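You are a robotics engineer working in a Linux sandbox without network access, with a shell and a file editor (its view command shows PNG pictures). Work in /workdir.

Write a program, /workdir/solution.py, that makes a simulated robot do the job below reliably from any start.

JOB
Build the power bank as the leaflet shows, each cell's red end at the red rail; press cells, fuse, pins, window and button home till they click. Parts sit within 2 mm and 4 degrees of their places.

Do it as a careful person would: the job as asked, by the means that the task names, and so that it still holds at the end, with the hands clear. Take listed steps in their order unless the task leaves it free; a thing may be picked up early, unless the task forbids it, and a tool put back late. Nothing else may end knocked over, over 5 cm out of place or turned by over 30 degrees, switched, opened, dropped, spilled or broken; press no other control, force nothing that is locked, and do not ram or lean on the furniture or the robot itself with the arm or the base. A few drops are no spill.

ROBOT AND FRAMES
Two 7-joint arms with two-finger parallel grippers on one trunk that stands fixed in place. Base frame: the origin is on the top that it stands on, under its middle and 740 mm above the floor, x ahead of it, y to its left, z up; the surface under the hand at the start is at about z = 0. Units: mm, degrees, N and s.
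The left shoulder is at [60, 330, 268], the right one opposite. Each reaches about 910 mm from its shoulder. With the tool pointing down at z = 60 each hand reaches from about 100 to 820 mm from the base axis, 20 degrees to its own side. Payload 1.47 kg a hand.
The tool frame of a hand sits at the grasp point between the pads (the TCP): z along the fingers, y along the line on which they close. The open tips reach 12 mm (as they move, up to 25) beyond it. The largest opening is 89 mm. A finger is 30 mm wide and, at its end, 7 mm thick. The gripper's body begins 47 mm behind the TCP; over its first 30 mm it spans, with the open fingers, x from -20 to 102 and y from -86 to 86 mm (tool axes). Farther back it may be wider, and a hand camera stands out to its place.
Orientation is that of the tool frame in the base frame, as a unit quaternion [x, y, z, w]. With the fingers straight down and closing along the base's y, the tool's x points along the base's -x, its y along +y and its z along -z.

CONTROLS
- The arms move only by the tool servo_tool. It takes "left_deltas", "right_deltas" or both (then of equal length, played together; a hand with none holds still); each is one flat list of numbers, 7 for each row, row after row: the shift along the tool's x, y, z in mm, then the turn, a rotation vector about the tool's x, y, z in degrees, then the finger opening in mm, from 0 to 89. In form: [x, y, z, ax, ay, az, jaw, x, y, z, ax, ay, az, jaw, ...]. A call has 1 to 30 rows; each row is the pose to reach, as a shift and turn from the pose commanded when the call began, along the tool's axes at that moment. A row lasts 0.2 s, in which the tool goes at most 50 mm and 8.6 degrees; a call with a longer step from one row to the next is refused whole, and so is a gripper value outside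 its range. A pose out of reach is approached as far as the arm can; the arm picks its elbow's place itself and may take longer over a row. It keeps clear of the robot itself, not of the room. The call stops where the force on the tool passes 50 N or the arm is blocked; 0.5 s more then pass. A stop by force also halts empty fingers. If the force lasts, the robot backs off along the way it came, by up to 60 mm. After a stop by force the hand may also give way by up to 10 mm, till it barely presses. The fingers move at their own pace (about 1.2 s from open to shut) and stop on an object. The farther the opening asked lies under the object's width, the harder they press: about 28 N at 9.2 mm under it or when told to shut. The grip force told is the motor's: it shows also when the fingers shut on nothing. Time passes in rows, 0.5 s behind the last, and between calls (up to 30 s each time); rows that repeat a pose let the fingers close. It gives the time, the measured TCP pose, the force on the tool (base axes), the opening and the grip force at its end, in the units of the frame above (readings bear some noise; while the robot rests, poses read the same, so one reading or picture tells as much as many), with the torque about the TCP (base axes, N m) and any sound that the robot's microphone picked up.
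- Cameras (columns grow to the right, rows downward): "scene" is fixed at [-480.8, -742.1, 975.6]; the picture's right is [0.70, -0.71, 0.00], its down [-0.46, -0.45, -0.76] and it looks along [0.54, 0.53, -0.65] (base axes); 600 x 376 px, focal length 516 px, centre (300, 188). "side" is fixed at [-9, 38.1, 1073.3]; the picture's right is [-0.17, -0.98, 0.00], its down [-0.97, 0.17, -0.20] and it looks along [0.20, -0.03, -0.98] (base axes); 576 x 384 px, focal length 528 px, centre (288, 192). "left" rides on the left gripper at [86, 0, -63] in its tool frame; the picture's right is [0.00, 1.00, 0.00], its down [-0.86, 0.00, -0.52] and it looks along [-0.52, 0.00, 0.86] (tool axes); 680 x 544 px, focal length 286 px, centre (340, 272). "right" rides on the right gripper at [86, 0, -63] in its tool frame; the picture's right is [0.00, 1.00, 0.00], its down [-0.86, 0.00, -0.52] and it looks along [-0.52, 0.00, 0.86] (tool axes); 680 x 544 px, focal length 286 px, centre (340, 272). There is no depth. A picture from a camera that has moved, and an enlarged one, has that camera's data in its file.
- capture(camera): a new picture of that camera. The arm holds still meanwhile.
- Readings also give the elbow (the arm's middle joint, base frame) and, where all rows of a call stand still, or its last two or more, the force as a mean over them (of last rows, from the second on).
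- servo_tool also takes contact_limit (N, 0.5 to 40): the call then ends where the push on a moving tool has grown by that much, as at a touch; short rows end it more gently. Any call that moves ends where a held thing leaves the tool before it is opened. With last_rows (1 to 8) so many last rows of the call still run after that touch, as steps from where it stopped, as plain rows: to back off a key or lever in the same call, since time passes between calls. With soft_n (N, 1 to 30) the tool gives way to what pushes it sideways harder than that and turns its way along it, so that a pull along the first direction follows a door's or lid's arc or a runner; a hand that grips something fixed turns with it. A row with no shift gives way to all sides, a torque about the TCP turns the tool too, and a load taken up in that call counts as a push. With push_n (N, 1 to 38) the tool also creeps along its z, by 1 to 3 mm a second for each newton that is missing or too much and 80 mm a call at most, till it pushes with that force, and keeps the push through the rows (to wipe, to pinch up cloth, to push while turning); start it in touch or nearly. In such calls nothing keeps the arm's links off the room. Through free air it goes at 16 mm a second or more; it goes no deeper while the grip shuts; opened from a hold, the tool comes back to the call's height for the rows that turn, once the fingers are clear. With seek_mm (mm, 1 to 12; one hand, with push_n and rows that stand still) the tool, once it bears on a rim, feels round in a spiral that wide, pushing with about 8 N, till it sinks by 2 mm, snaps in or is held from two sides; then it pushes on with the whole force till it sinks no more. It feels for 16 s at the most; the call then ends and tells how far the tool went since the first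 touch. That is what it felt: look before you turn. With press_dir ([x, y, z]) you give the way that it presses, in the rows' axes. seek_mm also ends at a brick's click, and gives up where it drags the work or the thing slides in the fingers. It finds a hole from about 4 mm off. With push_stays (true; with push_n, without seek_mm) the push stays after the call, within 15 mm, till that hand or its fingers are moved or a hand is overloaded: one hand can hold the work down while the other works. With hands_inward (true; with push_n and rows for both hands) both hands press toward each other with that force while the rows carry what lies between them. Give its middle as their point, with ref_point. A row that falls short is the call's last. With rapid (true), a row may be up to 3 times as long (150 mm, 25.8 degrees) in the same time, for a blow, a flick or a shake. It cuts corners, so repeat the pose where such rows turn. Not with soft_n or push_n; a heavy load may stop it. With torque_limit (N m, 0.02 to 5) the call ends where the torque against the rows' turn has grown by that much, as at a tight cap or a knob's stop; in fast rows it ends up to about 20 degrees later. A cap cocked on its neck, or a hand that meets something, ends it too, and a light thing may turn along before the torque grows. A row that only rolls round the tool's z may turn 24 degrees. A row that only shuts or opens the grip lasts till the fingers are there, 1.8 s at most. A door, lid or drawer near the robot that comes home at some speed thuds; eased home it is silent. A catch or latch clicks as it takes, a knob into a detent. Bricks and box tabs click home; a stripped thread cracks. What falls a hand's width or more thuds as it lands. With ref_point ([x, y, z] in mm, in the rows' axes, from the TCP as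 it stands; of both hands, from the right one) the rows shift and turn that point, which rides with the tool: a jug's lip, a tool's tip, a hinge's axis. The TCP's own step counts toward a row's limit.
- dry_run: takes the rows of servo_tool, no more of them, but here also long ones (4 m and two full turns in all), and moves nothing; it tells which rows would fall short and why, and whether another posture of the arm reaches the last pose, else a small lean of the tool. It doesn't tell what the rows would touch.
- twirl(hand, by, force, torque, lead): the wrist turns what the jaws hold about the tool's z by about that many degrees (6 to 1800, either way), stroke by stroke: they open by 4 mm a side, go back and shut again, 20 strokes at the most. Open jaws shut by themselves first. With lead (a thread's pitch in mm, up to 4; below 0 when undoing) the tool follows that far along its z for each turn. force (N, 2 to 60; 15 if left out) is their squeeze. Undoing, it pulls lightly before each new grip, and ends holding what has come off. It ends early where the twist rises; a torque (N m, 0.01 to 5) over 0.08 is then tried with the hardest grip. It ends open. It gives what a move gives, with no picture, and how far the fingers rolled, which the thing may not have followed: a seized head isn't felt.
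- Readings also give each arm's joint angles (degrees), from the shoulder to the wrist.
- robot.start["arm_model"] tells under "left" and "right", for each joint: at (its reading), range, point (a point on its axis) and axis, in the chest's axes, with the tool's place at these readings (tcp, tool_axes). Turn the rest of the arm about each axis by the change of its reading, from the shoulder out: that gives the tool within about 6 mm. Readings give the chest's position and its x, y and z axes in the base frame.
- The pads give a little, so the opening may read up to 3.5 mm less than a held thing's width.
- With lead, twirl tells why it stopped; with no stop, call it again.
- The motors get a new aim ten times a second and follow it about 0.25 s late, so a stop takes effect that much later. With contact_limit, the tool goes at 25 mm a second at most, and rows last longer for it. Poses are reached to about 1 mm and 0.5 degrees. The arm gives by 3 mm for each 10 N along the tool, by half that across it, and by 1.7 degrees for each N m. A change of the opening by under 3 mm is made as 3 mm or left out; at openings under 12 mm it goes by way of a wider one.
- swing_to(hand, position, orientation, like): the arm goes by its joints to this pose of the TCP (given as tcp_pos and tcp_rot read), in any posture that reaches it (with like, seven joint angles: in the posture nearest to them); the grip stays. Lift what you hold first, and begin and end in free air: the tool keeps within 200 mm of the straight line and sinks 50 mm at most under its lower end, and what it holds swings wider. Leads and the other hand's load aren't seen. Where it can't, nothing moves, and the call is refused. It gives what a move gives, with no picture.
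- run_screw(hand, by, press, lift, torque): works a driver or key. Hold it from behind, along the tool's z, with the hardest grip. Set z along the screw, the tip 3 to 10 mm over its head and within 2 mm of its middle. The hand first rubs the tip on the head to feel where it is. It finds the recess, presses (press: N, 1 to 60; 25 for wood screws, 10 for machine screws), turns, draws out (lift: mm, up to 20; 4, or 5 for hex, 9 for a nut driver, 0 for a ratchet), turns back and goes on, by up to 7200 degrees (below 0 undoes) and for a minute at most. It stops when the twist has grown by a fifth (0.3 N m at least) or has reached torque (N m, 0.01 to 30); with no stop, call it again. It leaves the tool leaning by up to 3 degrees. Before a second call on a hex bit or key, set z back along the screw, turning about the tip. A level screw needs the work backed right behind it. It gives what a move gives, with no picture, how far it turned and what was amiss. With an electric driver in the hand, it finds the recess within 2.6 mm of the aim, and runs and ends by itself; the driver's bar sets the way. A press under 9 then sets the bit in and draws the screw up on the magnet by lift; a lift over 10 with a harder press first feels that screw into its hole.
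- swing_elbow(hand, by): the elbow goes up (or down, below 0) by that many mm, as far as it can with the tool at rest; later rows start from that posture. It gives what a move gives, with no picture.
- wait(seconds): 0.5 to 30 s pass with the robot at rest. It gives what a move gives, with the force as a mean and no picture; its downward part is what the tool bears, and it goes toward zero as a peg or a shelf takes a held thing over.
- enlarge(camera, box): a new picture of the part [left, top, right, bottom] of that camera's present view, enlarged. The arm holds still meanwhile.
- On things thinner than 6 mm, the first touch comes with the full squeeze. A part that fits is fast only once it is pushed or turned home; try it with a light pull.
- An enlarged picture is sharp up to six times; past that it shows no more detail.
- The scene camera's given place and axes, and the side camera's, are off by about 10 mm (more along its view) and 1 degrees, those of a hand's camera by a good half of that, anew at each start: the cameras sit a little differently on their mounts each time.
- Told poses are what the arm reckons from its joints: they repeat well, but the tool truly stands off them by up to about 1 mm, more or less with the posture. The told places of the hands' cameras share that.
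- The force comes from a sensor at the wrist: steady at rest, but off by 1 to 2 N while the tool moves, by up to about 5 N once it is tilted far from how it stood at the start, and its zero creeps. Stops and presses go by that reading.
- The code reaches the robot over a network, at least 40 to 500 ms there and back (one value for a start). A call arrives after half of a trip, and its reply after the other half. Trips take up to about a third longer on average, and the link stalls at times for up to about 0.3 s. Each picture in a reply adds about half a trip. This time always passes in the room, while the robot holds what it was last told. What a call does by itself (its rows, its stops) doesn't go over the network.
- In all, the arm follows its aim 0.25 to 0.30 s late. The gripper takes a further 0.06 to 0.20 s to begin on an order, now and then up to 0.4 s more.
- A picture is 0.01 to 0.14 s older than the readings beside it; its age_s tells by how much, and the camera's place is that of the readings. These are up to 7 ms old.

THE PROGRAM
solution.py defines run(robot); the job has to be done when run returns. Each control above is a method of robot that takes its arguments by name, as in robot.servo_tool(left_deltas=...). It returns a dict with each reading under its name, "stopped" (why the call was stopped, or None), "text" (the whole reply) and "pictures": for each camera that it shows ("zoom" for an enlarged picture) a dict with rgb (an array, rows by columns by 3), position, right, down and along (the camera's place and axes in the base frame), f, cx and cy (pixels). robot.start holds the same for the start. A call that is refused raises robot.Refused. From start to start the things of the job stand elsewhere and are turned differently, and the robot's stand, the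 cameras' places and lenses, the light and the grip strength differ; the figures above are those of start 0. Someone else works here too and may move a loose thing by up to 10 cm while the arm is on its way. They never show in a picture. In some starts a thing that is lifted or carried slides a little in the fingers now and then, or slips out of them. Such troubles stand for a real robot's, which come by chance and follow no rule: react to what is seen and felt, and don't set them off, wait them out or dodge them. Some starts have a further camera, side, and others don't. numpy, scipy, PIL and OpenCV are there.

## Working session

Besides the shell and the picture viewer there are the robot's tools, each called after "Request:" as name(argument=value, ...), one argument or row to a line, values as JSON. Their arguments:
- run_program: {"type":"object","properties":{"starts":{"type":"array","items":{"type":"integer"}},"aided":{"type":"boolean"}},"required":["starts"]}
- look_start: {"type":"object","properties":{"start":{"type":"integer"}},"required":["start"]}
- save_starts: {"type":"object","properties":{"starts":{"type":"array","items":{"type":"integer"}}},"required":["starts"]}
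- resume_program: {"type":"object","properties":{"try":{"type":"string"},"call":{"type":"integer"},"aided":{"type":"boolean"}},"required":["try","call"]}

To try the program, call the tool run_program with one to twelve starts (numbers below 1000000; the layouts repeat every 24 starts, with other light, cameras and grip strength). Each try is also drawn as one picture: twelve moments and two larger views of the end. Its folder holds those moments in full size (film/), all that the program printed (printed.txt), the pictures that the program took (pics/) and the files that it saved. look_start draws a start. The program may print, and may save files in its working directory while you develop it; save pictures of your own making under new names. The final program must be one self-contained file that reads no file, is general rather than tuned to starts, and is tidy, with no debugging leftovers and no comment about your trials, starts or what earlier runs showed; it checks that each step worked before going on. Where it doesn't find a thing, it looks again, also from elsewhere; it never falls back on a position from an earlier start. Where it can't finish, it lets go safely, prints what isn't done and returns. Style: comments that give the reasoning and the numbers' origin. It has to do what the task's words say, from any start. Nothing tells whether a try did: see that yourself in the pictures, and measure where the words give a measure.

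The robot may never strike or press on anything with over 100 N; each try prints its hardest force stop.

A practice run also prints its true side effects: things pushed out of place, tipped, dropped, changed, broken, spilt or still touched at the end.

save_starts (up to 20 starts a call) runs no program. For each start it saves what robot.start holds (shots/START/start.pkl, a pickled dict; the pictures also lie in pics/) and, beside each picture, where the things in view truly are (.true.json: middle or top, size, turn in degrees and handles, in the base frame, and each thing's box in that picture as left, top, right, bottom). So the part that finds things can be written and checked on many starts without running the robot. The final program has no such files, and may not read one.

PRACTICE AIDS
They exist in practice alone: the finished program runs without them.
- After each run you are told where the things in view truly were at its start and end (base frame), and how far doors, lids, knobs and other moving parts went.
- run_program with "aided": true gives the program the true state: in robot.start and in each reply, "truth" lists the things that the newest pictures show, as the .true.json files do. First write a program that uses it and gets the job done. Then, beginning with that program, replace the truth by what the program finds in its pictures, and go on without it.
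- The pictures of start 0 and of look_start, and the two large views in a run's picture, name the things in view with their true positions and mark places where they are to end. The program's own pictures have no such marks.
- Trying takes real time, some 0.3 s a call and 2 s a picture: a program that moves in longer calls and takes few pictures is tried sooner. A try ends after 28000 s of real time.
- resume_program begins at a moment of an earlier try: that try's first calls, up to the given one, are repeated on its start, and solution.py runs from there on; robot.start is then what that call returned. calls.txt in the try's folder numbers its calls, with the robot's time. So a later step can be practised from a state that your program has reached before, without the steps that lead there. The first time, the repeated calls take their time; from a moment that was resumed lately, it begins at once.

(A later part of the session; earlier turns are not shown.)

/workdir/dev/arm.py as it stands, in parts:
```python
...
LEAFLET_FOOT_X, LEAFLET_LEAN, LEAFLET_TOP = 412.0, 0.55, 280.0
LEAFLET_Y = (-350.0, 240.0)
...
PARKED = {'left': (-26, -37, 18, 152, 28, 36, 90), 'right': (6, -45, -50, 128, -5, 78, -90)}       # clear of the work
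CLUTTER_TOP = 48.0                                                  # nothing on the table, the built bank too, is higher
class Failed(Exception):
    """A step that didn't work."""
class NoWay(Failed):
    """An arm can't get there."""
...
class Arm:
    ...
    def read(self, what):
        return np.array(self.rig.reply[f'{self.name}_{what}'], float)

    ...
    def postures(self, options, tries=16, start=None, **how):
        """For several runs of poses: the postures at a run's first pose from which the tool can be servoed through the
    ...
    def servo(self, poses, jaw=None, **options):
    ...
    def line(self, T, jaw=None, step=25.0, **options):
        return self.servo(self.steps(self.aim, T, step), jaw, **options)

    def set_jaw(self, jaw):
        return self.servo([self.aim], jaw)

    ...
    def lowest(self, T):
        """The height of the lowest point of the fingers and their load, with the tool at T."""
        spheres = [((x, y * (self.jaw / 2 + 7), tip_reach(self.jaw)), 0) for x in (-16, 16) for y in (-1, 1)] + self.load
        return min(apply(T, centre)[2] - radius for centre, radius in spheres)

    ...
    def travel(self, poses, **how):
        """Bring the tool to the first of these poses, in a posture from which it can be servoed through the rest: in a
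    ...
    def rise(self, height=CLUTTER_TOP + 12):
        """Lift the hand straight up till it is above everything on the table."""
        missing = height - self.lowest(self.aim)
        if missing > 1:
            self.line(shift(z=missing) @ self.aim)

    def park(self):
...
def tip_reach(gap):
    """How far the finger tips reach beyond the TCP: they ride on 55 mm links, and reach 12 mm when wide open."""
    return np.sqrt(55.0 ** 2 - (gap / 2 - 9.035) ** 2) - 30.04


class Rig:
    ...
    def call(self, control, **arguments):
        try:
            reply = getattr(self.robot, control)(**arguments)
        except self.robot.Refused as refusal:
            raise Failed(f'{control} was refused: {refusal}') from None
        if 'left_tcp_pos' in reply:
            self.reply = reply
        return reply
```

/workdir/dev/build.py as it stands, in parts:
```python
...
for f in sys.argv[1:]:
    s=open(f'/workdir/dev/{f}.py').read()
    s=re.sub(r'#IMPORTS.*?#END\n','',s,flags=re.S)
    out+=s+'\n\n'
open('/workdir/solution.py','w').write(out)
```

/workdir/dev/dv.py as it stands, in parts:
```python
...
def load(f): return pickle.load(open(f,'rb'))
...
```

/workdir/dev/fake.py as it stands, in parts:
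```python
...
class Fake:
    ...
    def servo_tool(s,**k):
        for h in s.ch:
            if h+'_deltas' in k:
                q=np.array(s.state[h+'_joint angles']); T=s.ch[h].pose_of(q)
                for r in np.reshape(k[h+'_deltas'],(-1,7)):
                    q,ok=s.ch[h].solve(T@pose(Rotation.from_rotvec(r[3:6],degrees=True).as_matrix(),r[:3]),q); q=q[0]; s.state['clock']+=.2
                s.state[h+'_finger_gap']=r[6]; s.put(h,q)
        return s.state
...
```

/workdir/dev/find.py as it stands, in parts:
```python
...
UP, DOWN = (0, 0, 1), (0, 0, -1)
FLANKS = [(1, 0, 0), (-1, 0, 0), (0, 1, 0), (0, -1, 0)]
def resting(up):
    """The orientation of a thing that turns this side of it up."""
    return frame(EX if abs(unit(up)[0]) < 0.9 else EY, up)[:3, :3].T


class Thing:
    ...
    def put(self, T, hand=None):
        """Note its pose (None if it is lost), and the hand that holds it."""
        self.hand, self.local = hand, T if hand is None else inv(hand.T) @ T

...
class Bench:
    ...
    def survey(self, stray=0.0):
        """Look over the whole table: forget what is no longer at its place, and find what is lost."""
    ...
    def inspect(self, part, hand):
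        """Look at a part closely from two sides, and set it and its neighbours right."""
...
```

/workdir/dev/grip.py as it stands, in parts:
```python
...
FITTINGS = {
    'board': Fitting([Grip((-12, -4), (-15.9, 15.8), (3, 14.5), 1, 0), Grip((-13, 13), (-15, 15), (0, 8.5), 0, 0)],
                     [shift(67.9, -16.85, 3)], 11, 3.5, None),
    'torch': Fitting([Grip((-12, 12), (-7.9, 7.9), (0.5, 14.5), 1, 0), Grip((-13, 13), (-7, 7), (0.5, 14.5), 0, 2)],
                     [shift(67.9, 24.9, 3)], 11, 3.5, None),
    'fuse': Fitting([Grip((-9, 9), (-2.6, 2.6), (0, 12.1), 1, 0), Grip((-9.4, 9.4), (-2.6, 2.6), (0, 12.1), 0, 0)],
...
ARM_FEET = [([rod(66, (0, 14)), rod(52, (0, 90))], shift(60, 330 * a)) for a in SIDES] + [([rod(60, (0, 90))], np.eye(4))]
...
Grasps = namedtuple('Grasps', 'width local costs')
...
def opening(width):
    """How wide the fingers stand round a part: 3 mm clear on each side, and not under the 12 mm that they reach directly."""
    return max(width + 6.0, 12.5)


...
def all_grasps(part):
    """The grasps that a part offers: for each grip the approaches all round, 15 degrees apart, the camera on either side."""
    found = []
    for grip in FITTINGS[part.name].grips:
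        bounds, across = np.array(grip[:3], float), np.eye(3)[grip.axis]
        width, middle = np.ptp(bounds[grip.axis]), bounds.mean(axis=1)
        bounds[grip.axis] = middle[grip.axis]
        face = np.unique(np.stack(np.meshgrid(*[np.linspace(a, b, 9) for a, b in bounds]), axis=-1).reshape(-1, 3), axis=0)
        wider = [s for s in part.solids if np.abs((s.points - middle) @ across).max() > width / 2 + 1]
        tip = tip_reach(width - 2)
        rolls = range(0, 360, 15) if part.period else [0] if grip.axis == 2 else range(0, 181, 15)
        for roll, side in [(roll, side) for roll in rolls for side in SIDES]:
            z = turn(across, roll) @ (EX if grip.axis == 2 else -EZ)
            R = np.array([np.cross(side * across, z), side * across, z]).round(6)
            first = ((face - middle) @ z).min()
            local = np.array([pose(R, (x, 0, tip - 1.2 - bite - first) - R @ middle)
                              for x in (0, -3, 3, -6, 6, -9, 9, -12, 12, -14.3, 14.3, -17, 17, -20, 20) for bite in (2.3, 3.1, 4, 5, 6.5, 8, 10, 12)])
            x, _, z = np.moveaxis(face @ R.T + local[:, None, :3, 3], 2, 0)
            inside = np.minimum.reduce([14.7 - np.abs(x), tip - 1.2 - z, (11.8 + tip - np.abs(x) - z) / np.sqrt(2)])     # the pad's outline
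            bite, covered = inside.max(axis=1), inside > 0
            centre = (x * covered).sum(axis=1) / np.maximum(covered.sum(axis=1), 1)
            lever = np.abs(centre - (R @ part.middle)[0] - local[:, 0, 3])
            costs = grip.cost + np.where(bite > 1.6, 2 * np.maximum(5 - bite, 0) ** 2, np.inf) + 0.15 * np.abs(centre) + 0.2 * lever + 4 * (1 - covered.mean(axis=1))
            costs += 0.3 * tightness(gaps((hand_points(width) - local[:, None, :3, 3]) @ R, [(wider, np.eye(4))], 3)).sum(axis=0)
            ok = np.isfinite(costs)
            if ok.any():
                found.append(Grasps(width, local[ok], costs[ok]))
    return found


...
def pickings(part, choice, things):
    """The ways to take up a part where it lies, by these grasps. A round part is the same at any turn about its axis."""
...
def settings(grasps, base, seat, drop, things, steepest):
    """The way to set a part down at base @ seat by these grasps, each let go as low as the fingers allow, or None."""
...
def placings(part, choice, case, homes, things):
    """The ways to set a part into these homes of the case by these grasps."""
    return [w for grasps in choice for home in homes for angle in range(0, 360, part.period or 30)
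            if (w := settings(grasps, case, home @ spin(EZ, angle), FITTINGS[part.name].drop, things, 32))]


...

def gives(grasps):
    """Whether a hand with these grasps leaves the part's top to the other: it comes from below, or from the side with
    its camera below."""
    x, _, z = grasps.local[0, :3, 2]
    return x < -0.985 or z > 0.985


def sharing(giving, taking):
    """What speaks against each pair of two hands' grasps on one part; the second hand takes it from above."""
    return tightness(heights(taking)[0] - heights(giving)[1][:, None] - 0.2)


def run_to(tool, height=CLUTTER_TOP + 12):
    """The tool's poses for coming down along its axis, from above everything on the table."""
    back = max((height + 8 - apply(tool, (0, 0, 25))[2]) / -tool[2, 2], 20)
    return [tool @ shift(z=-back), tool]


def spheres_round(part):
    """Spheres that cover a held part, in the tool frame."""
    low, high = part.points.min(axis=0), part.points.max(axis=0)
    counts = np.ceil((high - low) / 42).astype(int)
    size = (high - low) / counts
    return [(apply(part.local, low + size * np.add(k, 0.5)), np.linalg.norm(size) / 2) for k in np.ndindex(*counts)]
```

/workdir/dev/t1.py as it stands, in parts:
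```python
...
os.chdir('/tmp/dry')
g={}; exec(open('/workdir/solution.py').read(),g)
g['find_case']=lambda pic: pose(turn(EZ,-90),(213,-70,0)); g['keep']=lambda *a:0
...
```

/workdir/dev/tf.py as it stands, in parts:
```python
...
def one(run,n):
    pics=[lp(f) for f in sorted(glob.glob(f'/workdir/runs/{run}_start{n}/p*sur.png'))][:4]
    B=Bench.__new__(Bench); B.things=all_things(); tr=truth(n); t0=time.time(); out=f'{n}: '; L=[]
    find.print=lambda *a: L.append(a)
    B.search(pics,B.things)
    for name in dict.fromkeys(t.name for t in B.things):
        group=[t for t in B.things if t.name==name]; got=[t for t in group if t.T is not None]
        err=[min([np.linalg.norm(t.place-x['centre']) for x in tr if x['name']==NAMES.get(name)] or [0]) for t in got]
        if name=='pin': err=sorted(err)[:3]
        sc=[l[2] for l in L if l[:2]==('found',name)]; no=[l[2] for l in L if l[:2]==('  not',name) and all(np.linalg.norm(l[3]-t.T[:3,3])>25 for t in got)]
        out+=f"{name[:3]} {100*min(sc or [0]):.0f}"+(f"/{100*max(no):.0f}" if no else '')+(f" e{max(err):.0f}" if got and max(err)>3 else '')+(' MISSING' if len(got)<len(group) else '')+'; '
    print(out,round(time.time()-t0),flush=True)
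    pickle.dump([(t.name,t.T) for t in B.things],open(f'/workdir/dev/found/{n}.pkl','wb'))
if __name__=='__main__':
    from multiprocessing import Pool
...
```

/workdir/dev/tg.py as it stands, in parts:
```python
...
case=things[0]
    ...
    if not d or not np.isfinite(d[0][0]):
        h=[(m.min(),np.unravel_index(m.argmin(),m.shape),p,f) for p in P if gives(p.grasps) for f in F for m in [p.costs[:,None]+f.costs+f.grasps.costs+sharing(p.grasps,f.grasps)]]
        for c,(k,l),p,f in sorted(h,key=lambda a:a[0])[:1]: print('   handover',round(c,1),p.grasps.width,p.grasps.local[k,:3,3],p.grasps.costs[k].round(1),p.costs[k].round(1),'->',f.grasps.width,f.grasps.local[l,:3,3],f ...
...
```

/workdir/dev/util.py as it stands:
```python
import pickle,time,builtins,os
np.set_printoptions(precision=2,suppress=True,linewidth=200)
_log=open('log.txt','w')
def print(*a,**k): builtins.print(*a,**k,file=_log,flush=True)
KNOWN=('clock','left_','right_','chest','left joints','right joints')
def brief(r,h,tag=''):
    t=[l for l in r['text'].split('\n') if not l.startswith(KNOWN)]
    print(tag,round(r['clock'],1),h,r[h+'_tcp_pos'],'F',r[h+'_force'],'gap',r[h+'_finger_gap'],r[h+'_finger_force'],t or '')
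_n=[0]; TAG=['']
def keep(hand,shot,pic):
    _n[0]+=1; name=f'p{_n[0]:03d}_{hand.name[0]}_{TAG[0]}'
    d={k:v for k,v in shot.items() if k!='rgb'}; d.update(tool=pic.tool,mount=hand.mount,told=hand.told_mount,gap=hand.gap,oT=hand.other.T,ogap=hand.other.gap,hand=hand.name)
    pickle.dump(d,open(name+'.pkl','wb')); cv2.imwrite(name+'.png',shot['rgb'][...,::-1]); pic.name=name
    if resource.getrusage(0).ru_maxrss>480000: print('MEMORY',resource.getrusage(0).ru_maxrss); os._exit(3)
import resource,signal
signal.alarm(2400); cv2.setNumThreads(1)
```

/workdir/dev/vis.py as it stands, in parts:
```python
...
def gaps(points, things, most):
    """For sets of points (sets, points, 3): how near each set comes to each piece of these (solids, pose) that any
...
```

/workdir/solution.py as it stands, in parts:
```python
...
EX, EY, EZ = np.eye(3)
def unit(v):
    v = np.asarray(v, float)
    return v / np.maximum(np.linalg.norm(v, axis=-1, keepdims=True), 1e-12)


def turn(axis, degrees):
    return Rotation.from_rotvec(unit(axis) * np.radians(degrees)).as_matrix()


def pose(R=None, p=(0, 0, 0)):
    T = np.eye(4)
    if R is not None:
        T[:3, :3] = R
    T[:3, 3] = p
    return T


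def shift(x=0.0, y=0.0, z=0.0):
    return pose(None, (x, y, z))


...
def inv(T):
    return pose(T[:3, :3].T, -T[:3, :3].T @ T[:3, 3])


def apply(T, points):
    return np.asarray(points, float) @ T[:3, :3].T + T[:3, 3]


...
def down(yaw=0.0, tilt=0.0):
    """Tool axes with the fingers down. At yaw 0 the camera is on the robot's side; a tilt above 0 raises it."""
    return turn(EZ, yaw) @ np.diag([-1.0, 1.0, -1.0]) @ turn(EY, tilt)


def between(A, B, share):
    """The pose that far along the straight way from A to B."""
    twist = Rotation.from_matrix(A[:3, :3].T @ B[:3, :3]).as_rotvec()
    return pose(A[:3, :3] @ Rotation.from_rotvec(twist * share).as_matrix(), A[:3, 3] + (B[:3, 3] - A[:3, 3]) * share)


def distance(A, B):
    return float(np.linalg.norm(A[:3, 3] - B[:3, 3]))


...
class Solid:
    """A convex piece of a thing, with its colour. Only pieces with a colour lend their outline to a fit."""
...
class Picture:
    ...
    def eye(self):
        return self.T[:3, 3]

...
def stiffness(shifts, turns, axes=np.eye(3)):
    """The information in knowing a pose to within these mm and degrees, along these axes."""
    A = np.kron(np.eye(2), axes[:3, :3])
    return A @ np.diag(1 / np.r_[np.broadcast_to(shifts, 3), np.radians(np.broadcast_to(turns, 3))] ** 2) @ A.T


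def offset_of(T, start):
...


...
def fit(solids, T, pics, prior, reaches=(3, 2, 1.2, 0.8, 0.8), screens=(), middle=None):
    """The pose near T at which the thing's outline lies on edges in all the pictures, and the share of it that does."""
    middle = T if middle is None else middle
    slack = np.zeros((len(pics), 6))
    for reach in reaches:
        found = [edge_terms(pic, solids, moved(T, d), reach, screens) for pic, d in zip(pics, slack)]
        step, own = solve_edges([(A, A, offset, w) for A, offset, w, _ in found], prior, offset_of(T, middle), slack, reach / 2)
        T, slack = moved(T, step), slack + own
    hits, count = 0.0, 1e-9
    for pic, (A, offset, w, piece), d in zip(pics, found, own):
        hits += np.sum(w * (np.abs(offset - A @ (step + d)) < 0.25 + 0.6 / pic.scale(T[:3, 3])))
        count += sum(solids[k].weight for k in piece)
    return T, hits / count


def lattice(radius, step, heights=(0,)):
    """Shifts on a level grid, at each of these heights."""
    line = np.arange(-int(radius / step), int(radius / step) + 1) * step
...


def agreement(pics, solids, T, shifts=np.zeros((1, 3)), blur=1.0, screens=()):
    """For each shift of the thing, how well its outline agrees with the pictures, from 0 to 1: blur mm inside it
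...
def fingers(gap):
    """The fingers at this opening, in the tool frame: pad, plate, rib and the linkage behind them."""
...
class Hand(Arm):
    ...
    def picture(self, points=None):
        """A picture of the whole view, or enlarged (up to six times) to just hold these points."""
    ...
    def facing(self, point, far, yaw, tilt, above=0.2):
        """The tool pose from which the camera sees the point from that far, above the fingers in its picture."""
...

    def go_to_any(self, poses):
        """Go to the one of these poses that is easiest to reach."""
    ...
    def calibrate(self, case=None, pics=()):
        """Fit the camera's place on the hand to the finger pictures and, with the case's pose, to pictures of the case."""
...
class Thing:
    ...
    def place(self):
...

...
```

```bash
cd /workdir/dev; sed -i 's/\[(wider, np.eye(4))\], 3)/wider, 3)/; s/wider = \[s for s in part.solids if/wider = [([s], np.eye(4)) for s in part.solids if/' grip.py
cat > job.py <<'E'
#IMPORTS
from grip import *
#END

ORDER = ['board', 'torch', 'fuse'] + 6 * ['cell'] + 2 * ['pad'] + ['lid'] + 4 * ['pin'] + ['window', 'button']      # the leaflet's
HAND_OVER, PUT_DOWN = 15.0, 50.0                                    # what these detours cost, beside the grasps' costs
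# The sides that a part may turn up when it is put down, the best first; from the slanted ones it keels over.
RESTS = {'pin': [(1, 0, 0), (-1, 0, 0), (1, 0, 1), (-1, 0, 1)], 'button': [UP, (1, 0, 0), (-1, 0, 0)], 'cell': [(1, 0, 0), (-1, 0, 0)],
         'fuse': [(0, 1, 0), (0, -1, 0), (0, 1, 1), (0, -1, 1)]}


def around(points, margin):
    return np.vstack([points + d for d in margin * np.vstack([np.eye(3), -np.eye(3)])])


class Job(Bench):
    """Builds the power bank."""

    def __init__(self, robot):
        super().__init__(robot)
        self.homes = {name: list(fitting.homes) for name, fitting in FITTINGS.items()}     # those still empty
        self.width = 0.0                                            # of the grip on the part that is held
        self.put_downs = 0                                          # of the part that is being fitted
        self.clicked = False

    # ---- planning

    def obstacles(self, part):
        """All that the fingers must keep clear of. The leaflet's foot stands at x = 400 or farther, but behind the part."""
        foot = max(400.0, apply(part.T, part.points)[:, 0].max() + 2)
        leaflet = Solid([(x, y, z) for y in LEAFLET_Y for x, z in ((foot, 0), (foot + 90 * LEAFLET_LEAN, 90), (foot + 90, 0))])
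        return self.known(part) + ARM_FEET + [([leaflet], np.eye(4))]

    def efforts(self, hand, runs, **how):
        """How hard it is for the hand to go through each of these runs of poses; inf where it can't."""
        best = np.full(len(runs), np.inf)
        for first in range(0, len(runs), 40):
            cost, run, _ = hand.postures(runs[first:first + 40], tries=12, **{'other': np.array(PARKED[hand.other.name]), **how})
            np.minimum.at(best, first + run, 0.1 * cost)
        return best

    def in_reach(self, hand, ways):
        """The ways that this hand can go, with its effort added to their costs."""
        ways = sorted(ways, key=lambda w: w.costs.min())[:160]
        efforts = self.efforts(hand, [run_to(w.tools[w.costs.argmin()]) for w in ways])
        return [w._replace(costs=w.costs + effort) for w, effort in zip(ways, efforts) if np.isfinite(effort)]

    def endings(self, part, choice, hands):
        """For each of these hands, the ways to set the part into the case by these grasps. Any corner will do for a
        pin; cells and pads go in one beside the other."""
        homes = self.homes[part.name][:4 if part.name == 'pin' else 1]
        ways = placings(part, choice, self.case.T, homes, self.known(part))
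        return {hand: self.in_reach(hand, ways) for hand in hands}

    def choose_pick(self, part):
        """The hand and the way to take up the part that lead to its home most surely, and the pose to carry it to."""
        picks = pickings(part, all_grasps(part), self.obstacles(part))
        offered = [g for g in all_grasps(part) if upright(g) or any(p.grasps is g for p in picks)]
        endings = self.endings(part, offered, self.rig.arms)
        options = []
        for hand in self.rig.arms:
            for pick in self.in_reach(hand, picks):
                options.append((pick.costs + PUT_DOWN * (1 + self.put_downs), hand, pick, None))
                options += [(pick.costs + end.costs, hand, pick, end) for end in endings[hand] if end.grasps is pick.grasps]
                takers = [(end.costs + end.grasps.costs + sharing(pick.grasps, end.grasps)).min(axis=1)
                          for end in endings[hand.other] if gives(part, pick.grasps) and upright(end.grasps)]
                if takers:
                    options.append((pick.costs + HAND_OVER + np.min(takers, axis=0), hand, pick, None))
        best = []
        for costs, hand, pick, end in sorted(options, key=lambda option: option[0].min())[:10]:
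            k = costs.argmin()
            run, cost = run_to(pick.tools[k]), costs[k] + 4
            if end:                                                 # a straight carry is low and gentle, a swing is neither
                carry = [between(run[0], run_to(end.tools[k])[0], share) for share in np.linspace(0, 1, 8)]
                if np.isfinite(self.efforts(hand, [run + carry])[0]):
                    run, cost = run + carry, costs[k]
            best.append((cost, hand, pick.grasps.width, pick.grasps.local[k], run))
        if not best or np.isinf(best[0][0]):
            raise Failed(f'no hand can get at the {part.name}')
        print('plan', [(round(b[0], 1), b[1].name, round(b[2], 1), len(b[4])) for b in best[:5]], 'picks', len(picks), {h.name: len(e) for h, e in endings.items()})  #DEV
        return min(best, key=lambda b: b[0])[1:]

    # ---- taking and letting go

    def note(self, what, hand):  #DEV
        brief(self.rig.reply, hand.name, f'{what} #{self.rig.calls}')  #DEV

    def close_on(self, part, hand, width, local):
        """Shut the hand on the part, which it then holds about as planned: the pads centre it and square it up."""
        truly = inv(hand.T) @ part.T
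        hand.set_jaw(max(width - 3, 0) if part.name == 'pad' else 0)
        self.note('closed', hand)  #DEV
        if not width - 4.5 < hand.gap < width + 1.2:                # the pads give by up to 3.5 mm
            hand.set_jaw(opening(width))
            raise Failed(f'the {hand.name} hand missed the {part.name}')
        off = apply(truly, part.middle * (0, 0, 1)) - apply(local, part.middle * (0, 0, 1))
        part.hand, part.local, self.width = hand, shift(off[0], 0, off[2]) @ local, width
        hand.load = spheres_round(part)

    def let_go(self, part):
        hand = part.hand
        part.put(part.T)
        hand.load = []
        hand.set_jaw(opening(self.width))
        self.note('let go', hand)  #DEV
        hand.rise()

    def approach(self, hand, T, short=1.5, step=8.0):
        """Go to T, ready to stop at a touch; whether it got to within so many mm."""
        hand.line(T, step=step, contact_limit=5)
        self.note(f'approach {(inv(T) @ hand.T)[:3, 3]}', hand)  #DEV
        return distance(hand.T, T) < short

    def pick(self, part):
        hand, width, local, run = self.choose_pick(part)
        TAG[0] = 'pick_' + part.name  #DEV
        hand.other.park()
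        hand.set_jaw(opening(width) + 14)                           # the wider gap lets the camera see the part
        try:
            hand.travel(run)
        except NoWay:
            hand.travel(run[:2])
        # The arm's errors differ with its posture, so the part is placed once more from this one.
        part.put(run[1] @ local)
        pic, known = hand.picture(around(apply(part.T, part.points), 8)), self.known(part)
        T, share = fit(part.solids, part.T, [pic], stiffness(0.7, 0.3 if part.radius > 50 else 1.5), (2, 1.2, 0.8, 0.5), known)
        print('hover', part.name, round(share, 2), round(agreement([pic], part.solids, T, blur=0.6, screens=known)[0], 2), offset_of(T, part.T) * (1, 1, 1, 57, 57, 57), 'local', local[:3, 3], 'lean', np.degrees(np.arccos(-run[1][2, 2])).round())  #DEV
        if share < 0.25:
            raise Failed(f'the {part.name} is not under the hand')
        part.put(T)
        tool = T @ inv(local)
        tool = shift(z=max(0.0, 0.5 - hand.lowest(tool))) @ tool
        hand.line(tool @ shift(z=-min(30, distance(*run[:2]))), jaw=opening(width))
        if not self.approach(hand, tool, 2):
            hand.line(run[0])
            raise Failed(f'the fingers met something at the {part.name}')
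        self.close_on(part, hand, width, local)
        hand.line(shift(z=15) @ hand.aim, step=6)
        hand.rise()

    def check_hold(self, part, pic):
        """Set right where the part is in the fingers. It may have slid along the pads or turned between them."""
        hand, tool = part.hand, part.hand.T
        firm = stiffness((0.4, 0.1, 0.4), (0.4, 1, 0.4), tool)
        T, share = fit(part.solids, part.T, [pic], firm, (1.5, 1, 0.6, 0.5))
        score = agreement([pic], part.solids, T, blur=0.6)[0]
        print('hold', part.name, round(share, 2), round(score, 2), offset_of(inv(tool) @ T, part.local) * (1, 1, 1, 57, 57, 57), 'gap', hand.gap)  #DEV
        part.put(T, hand)

    # ---- from hand to hand

    def meetings(self, part, taker):
        """Poses of the part in the air at which its holder and the other hand could both have it."""
        side, ahead = part.hand.chain.side, part.local[2, :3]                              # ahead: the giver's z on the part
        half = np.degrees(np.arccos(np.clip(-ahead[2], -1, 1))) / 2
        across, middle = unit(ahead + EZ), unit(ahead - EZ) if half < 80 else EX
        pair = np.column_stack([np.cross(across, middle), across, middle])
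        pitches = (0, -20, 20) if half < 80 else range(0, 360, 45)
        return [pose(turn(EZ, yaw) @ turn(EY, pitch) @ np.diag([side, -side, -1]) @ pair.T, (x, y, z))
                for x, y, z in ((300, 0, 110), (330, 0, 190)) for yaw in (0, -25, 25) for pitch in pitches]

    def hand_over(self, part, width, local):
        giver, taker = part.hand, part.hand.other
        TAG[0] = 'give_' + part.name  #DEV
        taker.park()
        taker.set_jaw(opening(width) + 14)
        poses = self.meetings(part, taker)
        efforts = self.efforts(giver, [[T @ inv(part.local)] for T in poses], floor=CLUTTER_TOP)
        efforts += self.efforts(taker, [[T @ inv(local) @ shift(z=-back) for back in (60, 0)] for T in poses], floor=CLUTTER_TOP, other=False)
        if np.isinf(efforts.min()):
            raise NoWay('the hands cannot meet')
        giver.travel([poses[efforts.argmin()] @ inv(part.local)])
        self.check_hold(part, giver.picture(around(apply(part.T, part.points), 6)))
        taker.travel([part.T @ inv(local) @ shift(z=-back) for back in (60, 25, 0)], near=True)
        # The giver's fingers are large and well known: they show the taker's camera how the two arms' reckonings differ.
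        tips = [Solid(apply(inv(part.local), s.points), s.colour) for s in fingers(round(giver.gap, 1))]
        T, pics = part.T, []
        for back in (60, 22):
            taker.line(T @ inv(local) @ shift(z=-back))
            pics.append(taker.picture(around(apply(T, part.points), 22)))
            pics[-1].screens.pop()
            T, share = fit(part.solids + tips, T, pics, stiffness(1.5, 0.5), middle=part.T)
            print('meet', round(share, 2), offset_of(T, part.T) * (1, 1, 1, 57, 57, 57))  #DEV
        seen, share = fit(part.solids, T, pics, stiffness(0.5, 1), (1.2, 0.8, 0.5), [(tips, T)])
        print('meet part', round(share, 2), offset_of(seen, T) * (1, 1, 1, 57, 57, 57))  #DEV
        if share < 0.25:
            taker.line(taker.aim @ shift(z=-50))
            raise Failed(f'the {part.name} is not seen in the other hand')
        taker.set_jaw(opening(width))
        before = part.local, self.width
        try:
            if not self.approach(taker, seen @ inv(local), 2, step=5):
                raise Failed('the hands met too early')
            part.put(seen)
            self.close_on(part, taker, width, local)
        except Failed:
            part.hand, (part.local, self.width) = giver, before
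            taker.line(taker.aim @ shift(z=-60))
            raise
        giver.load = []
        giver.set_jaw(before[1] + 16)
        giver.line(giver.aim @ shift(z=-70))
        self.note('given', taker)  #DEV

    def put_down(self, part):
        """Lay a held part down where there is the most room and both hands can get at it."""
        hand, things = part.hand, self.obstacles(part)
        spots = lattice(200, 10) + (270, -20, 2)
        spots = spots[(np.abs(spots[:, 0] - 285) < 70) & (np.abs(spots[:, 1]) < 170)]
        room = gaps(spots[:, None], things, 70).min(axis=0)
        spot = spots[np.argmax(room - 0.05 * np.linalg.norm(spots - (300, 0, 0), axis=1))]
        held, ways = Grasps(self.width, part.local[None], np.zeros(1)), []
        for rank, up in enumerate(RESTS.get(part.name, [UP, *FLANKS, DOWN])):
            for yaw in range(0, 360, 30):
                T = pose(turn(EZ, yaw) @ resting(up)) @ shift(*-part.middle)
                T = shift(*spot[:2], -apply(T, part.points)[:, 2].min()) @ T
                if found := settings(held, np.eye(4), T, 12, things, 55):
                    ways.append(found._replace(costs=found.costs + 10 * rank))
        ways = self.in_reach(hand, ways)
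        if not ways:
            raise Failed(f'the {part.name} cannot be put down')
        best = min(ways, key=lambda w: w.costs[0])
        print('put down', part.name, spot, best.costs, best.drops)  #DEV
        tool = shift(z=best.drops[0] - 0.5) @ best.tools[0]
        hand.other.park()
        hand.travel([self.above(hand, tool), tool])
        self.approach(hand, tool)
        self.put_downs += 1
        self.let_go(part)

    # ---- into the case

    def above(self, hand, tool):
        """The pose straight over this one in which the hand and its load clear everything on the table."""
        return shift(z=CLUTTER_TOP + 12 - hand.lowest(tool)) @ tool

    def sight_case(self, pic, part, prior):
        T, share = fit(self.case.solids, self.case.T, [pic], prior, screens=self.known(self.case))
        print('case', round(share, 2), round(agreement([pic], self.case.solids, T, blur=0.6, screens=self.known(self.case))[0], 2), offset_of(T, self.case.T) * (1, 1, 1, 57, 57, 57))  #DEV
        self.case.put(T)
        return share

    def install(self, part, seat, drop):
        hand, fitting = part.hand, FITTINGS[part.name]
        TAG[0] = 'set_' + part.name  #DEV

        def tool(height):
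            return self.case.T @ shift(z=height) @ seat @ inv(part.local)

        hand.other.park()
        high = self.above(hand, tool(0))
        aside = self.case.T[:3, 1] * 95 * np.sign(self.case.T[:3, 1] @ (1, hand.chain.side, 0)) * (part.name == 'lid')    # it would hide the case
        hand.travel([shift(*aside) @ high, high, tool(drop)])
        pic = hand.picture(around(np.vstack([apply(t.T, t.points) for t in (self.case, part)]), 8))
        self.check_hold(part, pic)
        if self.sight_case(pic, part, stiffness((3, 3, 0.8), (0.15, 0.15, 2))) < 0.25:
            self.case.put(None)
            raise Failed('the case is not where it was')
        hand.line(self.above(hand, tool(0)))
        low = max(fitting.entry, drop) + 6
        if not self.approach(hand, tool(low)):
            raise Failed(f'the {part.name} met something over the case')
        if part.name != 'lid':
            pic = hand.picture(around(apply(part.T, part.points), 22))
            self.check_hold(part, pic)
            self.sight_case(pic, part, stiffness(0.3, 0.05))
        self.approach(hand, tool(drop if drop else -1), step=2.5)
        over = (inv(self.case.T) @ part.T)[:3, 3] - seat[:3, 3]
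        print('set', part.name, 'drop', drop, 'over', over)  #DEV
        if over[2] > drop + 1.2:
            hand.servo([hand.aim] * 5, push_n=10, seek_mm=3)
            self.note('seek', hand)  #DEV
            print('sought', (inv(self.case.T) @ part.T)[:3, 3] - seat[:3, 3])  #DEV
        self.let_go(part)
        part.put(self.case.T @ seat)
        if fitting.top:
            self.press(part, seat, hand)
        self.verify(part, seat, hand)

    def press(self, part, seat, hand):
        """Press the part home with the shut finger tips, which stand side by side along the case."""
        x, y, z = seat[:3, 3]
        outward = 1.5 * np.sign(x) * (part.name == 'pin')           # from the lid's side
        top = (x + outward, y, z + FITTINGS[part.name].top + tip_reach(0))
        runs = [run_to(self.case.T @ pose(down(yaw), top)) for yaw in (90, -90)]
        efforts = np.array([self.efforts(h, runs) for h in (hand, hand.other)]) + [[0], [20]]
        hand, (high, tool) = (hand, hand.other)[efforts.argmin() // 2], runs[efforts.argmin() % 2]
        hand.other.park()
        hand.set_jaw(0)
        hand.travel([high, tool])
        hand.line(shift(z=FITTINGS[part.name].entry + 3) @ tool)
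        self.approach(hand, shift(z=-2) @ tool, step=3)
        for force in (12, 22, 32):
            hand.servo([hand.aim] * 4, push_n=force)
            self.note(f'press {force} {(inv(tool) @ hand.T)[:3, 3]}', hand)  #DEV
            if 'click' in self.rig.reply['text']:
                break
        hand.rise()

    def verify(self, part, seat, hand):
        TAG[0] = 'ver_' + part.name  #DEV
        hand = min(self.rig.arms, key=lambda h: distance(h.T, self.case.T))
        hand.set_jaw(60)
        pic = hand.picture(around(apply(self.case.T, self.case.points), 8))
        self.sight_case(pic, part, stiffness((3, 3, 0.8), (0.15, 0.15, 2)))
        T, share = fit(part.solids, self.case.T @ seat, [pic], stiffness(1.5, 4), screens=self.known(part))
        print('verify', part.name, round(share, 2), round(agreement([pic], part.solids, T, blur=0.6, screens=self.known(part))[0], 2), offset_of(inv(self.case.T) @ T, seat) * (1, 1, 1, 57, 57, 57))  #DEV
        self.seat(part, seat)

    def seat(self, part, seat):
        """Count the part as a piece of the case from now on."""
        weight = 1.0 if part.name == 'lid' else 0.3
        self.case.solids = self.case.solids + [Solid(apply(seat, s.points), s.colour, s.weight * weight) for s in part.solids]
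        self.homes[part.name] = [home for home in self.homes[part.name] if distance(home, seat) > 1]
        self.things.remove(part)

    def proceed(self, part):
        """With the part in a hand: set it in, or else hand it over, or else put it down to take it anew."""
        hand, held = part.hand, Grasps(self.width, part.local[None], np.zeros(1))
        options = [(PUT_DOWN * (1 + self.put_downs), self.put_down, ())]
        options += [(end.costs[0], self.install, (end.home, end.drops[0])) for end in self.endings(part, [held], [hand])[hand]]
        if gives(part, held):
            for end in self.endings(part, [g for g in all_grasps(part) if upright(g)], [hand.other])[hand.other]:
                costs = HAND_OVER + end.costs + end.grasps.costs + sharing(held, end.grasps)[0]
                options.append((costs.min(), self.hand_over, (end.grasps.width, end.grasps.local[costs.argmin()])))
        cost, step, arguments = min(options, key=lambda option: option[0])
        print('proceed', step.__name__, round(cost, 1))  #DEV
        step(part, *arguments)

    def fit_one(self, name):
        """Bring one part of this kind to its home, whatever it takes."""
        self.put_downs, failures = 0, 0
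        part = None
        while part is None or part in self.things:
            try:
                if part is None or part.hand is None:
                    if self.case.local is None or not any(t.name == name and t.local is not None for t in self.things):
                        self.survey(40 * bool(failures))
                    part = next((t for t in self.things if t.name == name and t.local is not None), None)
                    if part is None:
                        raise Failed(f'no {name} is to be seen')
                    hand = self.rig.left if part.place[1] > -170 else self.rig.right
                    hand.set_jaw(89)
                    self.inspect(part, hand)
                    self.pick(part)
                self.proceed(part)
            except Failed as failure:
                print('FAILED', failure)  #DEV
                failures += 1
                if failures > 1:
                    raise

    def build(self):
        self.calibrate()
        self.survey()
        for name in ORDER:
            self.fit_one(name)


def run(robot):
    job = Job(robot)
    job.build()
E
python3 - <<'E'
def sub(f,a,b,n=1):
    s=open(f).read(); assert a in s,(f,a); open(f,'w').write(s.replace(a,b,n))
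sub('grip.py','''def gives(grasps):
    """Whether a hand with these grasps leaves the part's top to the other: it comes from below, or from the side with
    its camera below."""
    x, _, z = grasps.local[0, :3, 2]
    return x < -0.985 or z > 0.985
''','''def upright(grasps):
    """Whether these grasps come straight down the part's z axis."""
    return grasps.local[0, 2, 2] < -0.999


def gives(part, grasps):
    """Whether a hand with these grasps leaves the top of a small part to the other: it comes from below, or from the
    side with its camera below."""
    x, _, z = grasps.local[0, :3, 2]
    return part.radius < 25 and (x < -0.985 or z > 0.985)
''')
sub('arm.py',"""        try:
            reply = getattr""","""        self.calls = getattr(self, 'calls', 0) + 1  #DEV
        try:
            reply = getattr""")
E
cat > drive.py <<'E'
RESUME = None
STOP = 99
def checkpoint(job, k):
    hands = {h.name: dict(mount=h.mount, told_mount=h.told_mount, jaw=h.jaw, aim=h.aim, parked=h.parked) for h in job.rig.arms}
    start = {k: v for k, v in job.rig.first.items() if k != 'pictures'}
    start['pictures'] = {h: job.rig.first['pictures'][h] for h in hands}
    pickle.dump(dict(start=start, hands=hands, k=k, calls=job.rig.calls, homes=job.homes, seats=job.seats,
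                     things=[(t.name, t.local) for t in job.things]), open(f'ck{k}.pkl', 'wb'))
    print(f'==== {k} {ORDER[k] if k < len(ORDER) else "end"} call {job.rig.calls} clock {job.rig.reply["clock"]:.0f} real {time.time() - T0:.0f} cpu {time.process_time():.0f} rss {resource.getrusage(0).ru_maxrss // 1000}')
T0 = time.time()
_seat = Job.seat
def seat(self, part, seat):
    self.seats.append((part.name, seat)); _seat(self, part, seat)
Job.seat = seat
class Proxy:
    def __init__(s, robot, start): s._r, s.start = robot, start
    def __getattr__(s, k): return getattr(s._r, k)
def run(robot):
    import traceback
    try:
        if RESUME:
            ck = pickle.loads(RESUME)
            job = Job(Proxy(robot, ck['start'])); job.seats = []
            job.rig.first, job.rig.reply, job.rig.calls = ck['start'], robot.start, ck['calls']
            for h in job.rig.arms: h.__dict__.update(ck['hands'][h.name])
            for name, s in ck['seats']: job.seat(next(t for t in job.things if t.name == name), s)
            for t, (name, T) in zip(job.things, ck['things']): assert t.name == name; t.put(T)
            first = ck['k']
        else:
            job = Job(robot); job.rig.first = robot.start; job.seats = []
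            job.calibrate(); job.survey(); first = 0
        for k in range(first, min(len(ORDER), STOP)):
            checkpoint(job, k)
            job.fit_one(ORDER[k])
        checkpoint(job, k + 1)
        for h in job.rig.arms: h.park()
    except Exception:
        print(traceback.format_exc()); builtins.print(traceback.format_exc()[-300:])
E
cat > mk.py <<'E'
# mk.py [stop] [checkpoint file]
import sys,re,pickle
out=''
for f in 'kin vis arm shapes eye find grip job util drive'.split():
    out+=re.sub(r'#IMPORTS.*?#END\n','',open(f'/workdir/dev/{f}.py').read(),flags=re.S)+'\n\n'
if len(sys.argv)>1: out=out.replace('STOP = 99','STOP = '+sys.argv[1])
if len(sys.argv)>2:
    ck=pickle.load(open(sys.argv[2],'rb')); print('resume at call',ck['calls'],'step',ck['k'])
    import numpy as np
    for p in ck['start']['pictures'].values(): p['rgb']=np.zeros((544,680,0),np.uint8)
    out=out.replace('RESUME = None','RESUME = '+repr(pickle.dumps(ck)))
open('/workdir/solution.py','w').write(out)
E
sed -i 's/signal.alarm(2400)/signal.alarm(5000)/' util.py
export OMP_NUM_THREADS=1 OPENBLAS_NUM_THREADS=1; timeout 300 python3 tg.py 9 | grep -v "^   any"|sed 's/gives(p.grasps)/x/' | head -30
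```

```text
lid 24 14 10 time [0.2 0.  0. ] up 1.0
   direct 3.6 13.0 [ 5.5   0.   45.65] hold 3.6 pick 3.6 drop 0.0
pad 48 13 20 time [0.1 0.1 0.1] up 1.0
   direct 2.8 12.0 [ 0.    0.   23.61] hold 0.5 pick 0.6 drop 1.5
pad 48 12 20 time [0.1 0.  0.1] up 0.99
   direct 4.2 12.0 [ 0.    0.   23.61] hold 0.5 pick 1.9 drop 1.5
cell 28 72 16 time [0.  0.2 0.3] up 0.14
   direct 14.7 64.4 [ 0.   0.  23.6] hold 5.1 pick 6.3 drop 5.571428571428571
   direct 41.1 18.0 [-9.    0.   20.75] hold 12.0 pick 14.2 drop 13.0
cell 28 50 16 time [0.  0.3 0.3] up -0.01
   direct 13.5 64.4 [ 0.   0.  23.6] hold 5.1 pick 5.1 drop 5.571428571428571
   direct 42.8 18.0 [ 9.    0.   20.75] hold 12.0 pick 15.9 drop 13.0
cell 28 25 16 time [0.  0.4 0.3] up -0.02
   direct 13.6 64.4 [ 0.   0.  23.6] hold 5.1 pick 5.1 drop 5.571428571428571
   direct 44.5 18.0 [ 9.    0.   20.75] hold 12.0 pick 17.6 drop 13.0
cell 28 37 16 time [0.  0.3 0.3] up -0.01
   direct 13.5 64.4 [ 0.   0.  23.6] hold 5.1 pick 5.1 drop 5.571428571428571
   direct 42.8 18.0 [ 9.    0.   20.75] hold 12.0 pick 16.0 drop 13.0
cell 28 37 16 time [0.  0.3 0.3] up -0.0
   direct 13.5 64.4 [ 0.   0.  23.6] hold 5.1 pick 5.1 drop 5.571428571428571
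   direct 43.1 18.0 [ 9.    0.   20.75] hold 12.0 pick 16.2 drop 13.0
cell 28 27 16 time [0.  0.4 0.3] up -0.0
   direct 13.5 64.4 [ 0.   0.  23.6] hold 5.1 pick 5.1 drop 5.571428571428571
   direct 43.3 18.0 [-9.    0.   20.75] hold 12.0 pick 16.5 drop 13.0
pin 54 33 16 time [0.1 0.2 0.5] up -0.01Traceback (most recent call last):
  File "/workdir/dev/tg.py", line 16, in <module>
    h=[(m.min(),np.unravel_index(m.argmin(),m.shape),p,f) for p in P if gives(p.grasps) for f in F for m in [p.costs[:,None]+f.costs+f.grasps.costs+sharing(p.grasps,f.grasps)]]
                                                                        ~~~~~^^^^^^^^^^
TypeError: gives() missing 1 required positional argument: 'grasps'
```

```bash
cd /workdir/dev; cat > dry.py <<'E'
import sys,os,time,traceback,re
from fake import *
def one(n):
    d=f'/tmp/dry/{n}'; os.makedirs(d,exist_ok=True); os.chdir(d)
    g={}; exec(compile(open('/workdir/solution.py').read(),'/workdir/solution.py','exec'),g)
    robot=Fake(n); J=g['Job']; H=g['Hand']
    class P:
        screens=property(lambda s:[1,2])
    g['fit']=lambda solids,T,*a,**k:(T,1.0); g['agreement']=lambda *a,**k:[0.9]; H.picture=lambda *a:P()
    def survey(s,stray=0):
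        for t,(name,T) in zip(s.things,pickle.load(open(f'/workdir/dev/found/{n}.pkl','rb'))):
            if name=='window' and 5<T[2,3]<9: T=shift(z=9-T[2,3])@T
            low=apply(T,t.points)[:,2].min()
            t.put(shift(z=max(0,-low))@T)
    J.calibrate=lambda s:[h.park() for h in s.rig.arms]; J.survey=survey
    def inspect(s,part,hand):
        reach=max(part.radius+10,42); hand.go_to_any([hand.facing(part.place, far + reach, yaw, tilt, 0.1) for yaw in range(0, 360, 30) for far, tilt in ((125, 0), (125, 25), (150, 45), (170, -15))])
    J.inspect=inspect
    co=J.close_on; W=[0]
    def close_on(s,part,hand,width,local): W[0]=width; co(s,part,hand,width,local); W[0]=0
    J.close_on=close_on
    st=robot.servo_tool; held={}
    def servo(**k):
        r=st(**k)
        for h in('left','right'):
            if h+'_deltas' in k:
                j=k[h+'_deltas'][6]
                if W[0] and j<W[0]: held[h]=W[0]
                if j>held.get(h,0): held[h]=0
                r[h+'_finger_gap']=max(j,held.get(h,0)-1)
        r['text']='click' if 'push_n' in k else ''; return r
    robot.servo_tool=servo
    sw=robot.swing_to; ns=[0]
    def swing(**k): ns[0]+=1; return sw(**k)
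    robot.swing_to=swing
    t0=time.time(); g['run'](robot); log=open('log.txt').read()
    out=''
    for block in log.split('==== ')[1:]:
        name=block.split()[1]; pl=re.findall(r"plan \[\(np.float64\(([\d.]+)\), '(.)",block); pr=re.findall(r'proceed (.)',block)
        out+=name[:3]+':'+''.join(f'{h}{float(c):.0f}' for c,h in pl)+''.join(pr).replace('i','')+('!' if 'FAILED' in block else '')+' '
    print(n,out,'swings',ns[0],'t',round(time.time()-t0),set(re.findall('FAILED (.*)',log)) or '',flush=True)
if __name__=='__main__':
    from multiprocessing import Pool
    with Pool(2,maxtasksperchild=1) as p: p.map(one,[int(a) for a in sys.argv[1:]],1)
E
export OMP_NUM_THREADS=1 OPENBLAS_NUM_THREADS=1; python3 mk.py; timeout 500 python3 dry.py 1 2; tail -20 /tmp/dry/2/log.txt
```

```text
le "/workdir/solution.py", line 1552, in pick
    hand, width, local, run = self.choose_pick(part)
                              ~~~~~~~~~~~~~~~~^^^^^^
  File "/workdir/solution.py", line 1516, in choose_pick
    raise Failed(f'no hand can get at the {part.name}')
Failed: no hand can get at the pin

1 boa:r78l16p tor:r29 fus:l62h cel:l21 cel:l20 cel:l17 cel:l17 cel:l17 cel:l18 pad:l99l19p pad:l19 lid:l11 pin:r81l46ph pin:!  swings 59 t 30 {'no hand can get at the pin'}
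2 boa:l77l18p tor:l26 fus:r60h cel:l29 cel:l24 cel:l19 cel:l16 cel:l17 cel:l20 pad:l24 pad:l19 lid:r10 pin:l52h pin:r16 pin:r92r47ph pin:r55h win:l14 but:l14 end:  swings 69 t 40 
verify window 1.0 0.9 [ 0. -0.  0. -0.  0.  0.]
==== 17 button call 462 clock 568 real 37 cpu 36 rss 101
plan [(np.float64(14.1), 'left', np.float64(14.8), 10), (np.float64(14.6), 'left', np.float64(14.8), 10), (np.float64(14.8), 'left', np.float64(14.8), 10), (np.float64(14.8), 'left', np.float64(14.8), 10), (np.float64(14.8), 'left', np.float64(14.8), 10)] picks 231 {'left': 70, 'right': 59}
hover button 1.0 0.9 [0. 0. 0. 0. 0. 0.] local [ 9.97  0.   26.94] lean 15.0
approach [-0.32 -0.15  0.04] #468 570.8 left [141.24  21.62  33.66] F [0.0, 0.0, 0.0] gap 20.8 0.0 ['']
closed #469 571.0 left [141.24  21.62  33.66] F [0.0, 0.0, 0.0] gap 13.8 0.0 ['']
proceed install 4.6
hold button 1.0 0.9 [0. 0. 0. 0. 0. 0.] gap 13.8
case 1.0 0.9 [0. 0. 0. 0. 0. 0.]
approach [-0.41 -0.28  0.05] #474 574.6 left [ 227.21 -137.76   69.89] F [0.0, 0.0, 0.0] gap 13.8 0.0 ['']
hold button 1.0 0.9 [-0.  0.  0.  0.  0. -0.] gap 13.8
case 1.0 0.9 [0. 0. 0. 0. 0. 0.]
approach [-0.42 -0.29  0.05] #475 575.6 left [ 227.21 -137.76   59.89] F [0.0, 0.0, 0.0] gap 13.8 0.0 ['']
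set button drop 1.0 over [-0.28 -0.42  1.06]
let go #476 575.8 left [ 227.21 -137.76   59.89] F [0.0, 0.0, 0.0] gap 20.8 0.0 ['']
approach [-0.6  -0.47 -0.06] #481 578.0 left [ 230.01 -137.59   60.36] F [0.0, 0.0, 0.0] gap 0.0 0.0 ['']
press 12 [-0.61 -0.47  1.94] #482 578.8 left [ 230.01 -137.59   60.36] F [0.0, 0.0, 0.0] gap 0.0 0.0 ['click']
case 1.0 0.9 [0. 0. 0. 0. 0. 0.]
verify button 1.0 0.9 [ 0.  0.  0. -0.  0.  0.]
==== 18 end call 484 clock 579 real 40 cpu 40 rss 102/workdir/solution.py:1564: RuntimeWarning: invalid value encountered in arccos
  print('hover', part.name, round(share, 2), round(agreement([pic], part.solids, T, blur=0.6, screens=known)[0], 2), offset_of(T, part.T) * (1, 1, 1, 57, 57, 57), 'local', local[:3, 3], 'lean', np.degrees(np.arccos(-run[1][2, 2])).round())  #DEV
```

```bash
cd /workdir/dev; python3 mk.py 4
```

```text
(no output)
```

Request:
run_program(
  starts=[2,9],
)

```text
start 2: the program ran to its end; ended at 152 s after 76 calls; force stops 0; side effects: none; picture: runs/021_start2/film.png
truly, at the start (base frame, mm): power bank case middle [213.0, -70.0, 13.0], turned -90.0 degrees; socket board middle [193.0, 397.0, 8.0], turned -101.0 degrees; torch module middle [238.0, 350.0, 8.0], turned 31.0 degrees; cell pad middle [236.0, -306.0, 14.0], turned -89.0 degrees; cell pad middle [191.0, -307.0, 14.0], turned -89.0 degrees; power bank lid middle [318.0, -304.0, 18.0], turned -89.0 degrees; flat fuse middle [292.0, -56.0, 3.0], turned -19.0 degrees; round cell middle [335.0, 386.0, 9.0], turned 168.0 degrees; round cell middle [313.0, 239.0, 14.0], turned 90.0 degrees; round cell middle [313.0, 203.0, 14.0], turned -90.0 degrees; round cell middle [313.0, 167.0, 14.0], turned -90.0 degrees; round cell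 middle [313.0, 131.0, 14.0], turned 90.0 degrees; round cell middle [313.0, 95.0, 14.0], turned -90.0 degrees; corner pin middle [216.0, 305.0, 11.0], turned -89.0 degrees; corner pin middle [187.0, 275.0, 18.0], turned -125.0 degrees; corner pin middle [180.0, 295.0, 11.0], turned 131.0 degrees
truly, at the end (base frame, mm): power bank case middle [213.0, -70.0, 13.0], turned -90.0 degrees; socket board middle [193.0, 397.0, 8.0], turned -101.0 degrees; torch module middle [238.0, 350.0, 8.0], turned 31.0 degrees; cell pad middle [236.0, -306.0, 14.0], turned -89.0 degrees; cell pad middle [191.0, -307.0, 14.0], turned -89.0 degrees; power bank lid middle [318.0, -304.0, 18.0], turned -89.0 degrees; flat fuse middle [292.0, -56.0, 3.0], turned -19.0 degrees; round cell middle [335.0, 386.0, 9.0], turned 168.0 degrees; round cell middle [313.0, 239.0, 14.0], turned 90.0 degrees; round cell middle [313.0, 203.0, 14.0], turned -90.0 degrees; round cell middle [313.0, 167.0, 14.0], turned -90.0 degrees; round cell middle [313.0, 131.0, 14.0], turned 90.0 degrees; round cell middle [313.0, 95.0, 14.0], turned -90.0 degrees; corner pin middle [216.0, 305.0, 11.0], turned -89.0 degrees; corner pin middle [187.0, 275.0, 18.0], turned -125.0 degrees; corner pin middle [180.0, 295.0, 11.0], turned 131.0 degrees
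spect(part, hand)
    ~~~~~~~~~~~~^^^^^^^^^^^^
  File "solution.py", line 1243, in inspect
    hand.go_to_any(views)
    ~~~~~~~~~~~~~~^^^^^^^
  File "solution.py", line 1019, in go_to_any
    raise NoWay(f'no viewpoint for the {self.name} camera')
<run_path>.NoWay: no viewpoint for the left camera

start 9: the program ran to its end; ended at 144 s after 85 calls; force stops 0; side effects: none; picture: runs/021_start9/film.png
truly, at the start (base frame, mm): power bank case middle [213.0, -70.0, 13.0], turned -90.0 degrees; socket board middle [233.0, 195.0, 12.0], turned -174.0 degrees; torch module middle [221.0, 352.0, 8.0], turned 180.0 degrees; cell pad middle [228.0, -312.0, 14.0], turned -90.0 degrees; cell pad middle [183.0, -312.0, 14.0], turned -90.0 degrees; power bank lid middle [310.0, -312.0, 18.0], turned -90.0 degrees; flat fuse middle [248.0, 145.0, 15.0], turned -88.0 degrees; round cell middle [320.0, 272.0, 14.0], turned -88.0 degrees; round cell middle [304.0, 365.0, 9.0], turned -78.0 degrees; round cell middle [322.0, 200.0, 14.0], turned -88.0 degrees; round cell middle [323.0, 164.0, 14.0], turned -88.0 degrees; round cell middle [324.0, 128.0, 14.0], turned 92.0 degrees; round cell middle [325.0, 92.0, 14.0], turned -88.0 degrees; corner pin middle [172.0, 235.0, 11.0], turned -25.0 degrees; corner pin middle [340.0, 243.0, 11.0], turned -161.0 degrees; corner pin middle [133.0, 225.0, 7.0], turned -4.0 degrees
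truly, at the end (base frame, mm): power bank case middle [213.0, -70.0, 13.0], turned -90.0 degrees; socket board middle [255.0, 264.0, 12.0], turned -176.0 degrees; torch module middle [221.0, 352.0, 8.0], turned 180.0 degrees; cell pad middle [228.0, -312.0, 14.0], turned -90.0 degrees; cell pad middle [183.0, -312.0, 14.0], turned -90.0 degrees; power bank lid middle [310.0, -312.0, 18.0], turned -90.0 degrees; flat fuse middle [250.0, 141.0, 15.0], turned -88.0 degrees; round cell middle [320.0, 269.0, 14.0], turned -88.0 degrees; round cell middle [304.0, 365.0, 9.0], turned -78.0 degrees; round cell middle [322.0, 197.0, 14.0], turned -88.0 degrees; round cell middle [324.0, 161.0, 14.0], turned -88.0 degrees; round cell middle [325.0, 125.0, 14.0], turned 92.0 degrees; round cell middle [326.0, 89.0, 14.0], turned -88.0 degrees; corner pin middle [172.0, 230.0, 11.0], turned -119.0 degrees; corner pin middle [340.0, 240.0, 11.0], turned -167.0 degrees; corner pin middle [133.0, 225.0, 7.0], turned -4.0 degrees
job.fit_one(ORDER[k])
    ~~~~~~~~~~~^^^^^^^^^^
  File "solution.py", line 1781, in fit_one
    self.inspect(part, hand)
    ~~~~~~~~~~~~^^^^^^^^^^^^
  File "solution.py", line 1255, in inspect
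    raise Failed(f'the {part.name} is not where it was')
<run_path>.Failed: the board is not where it was
```

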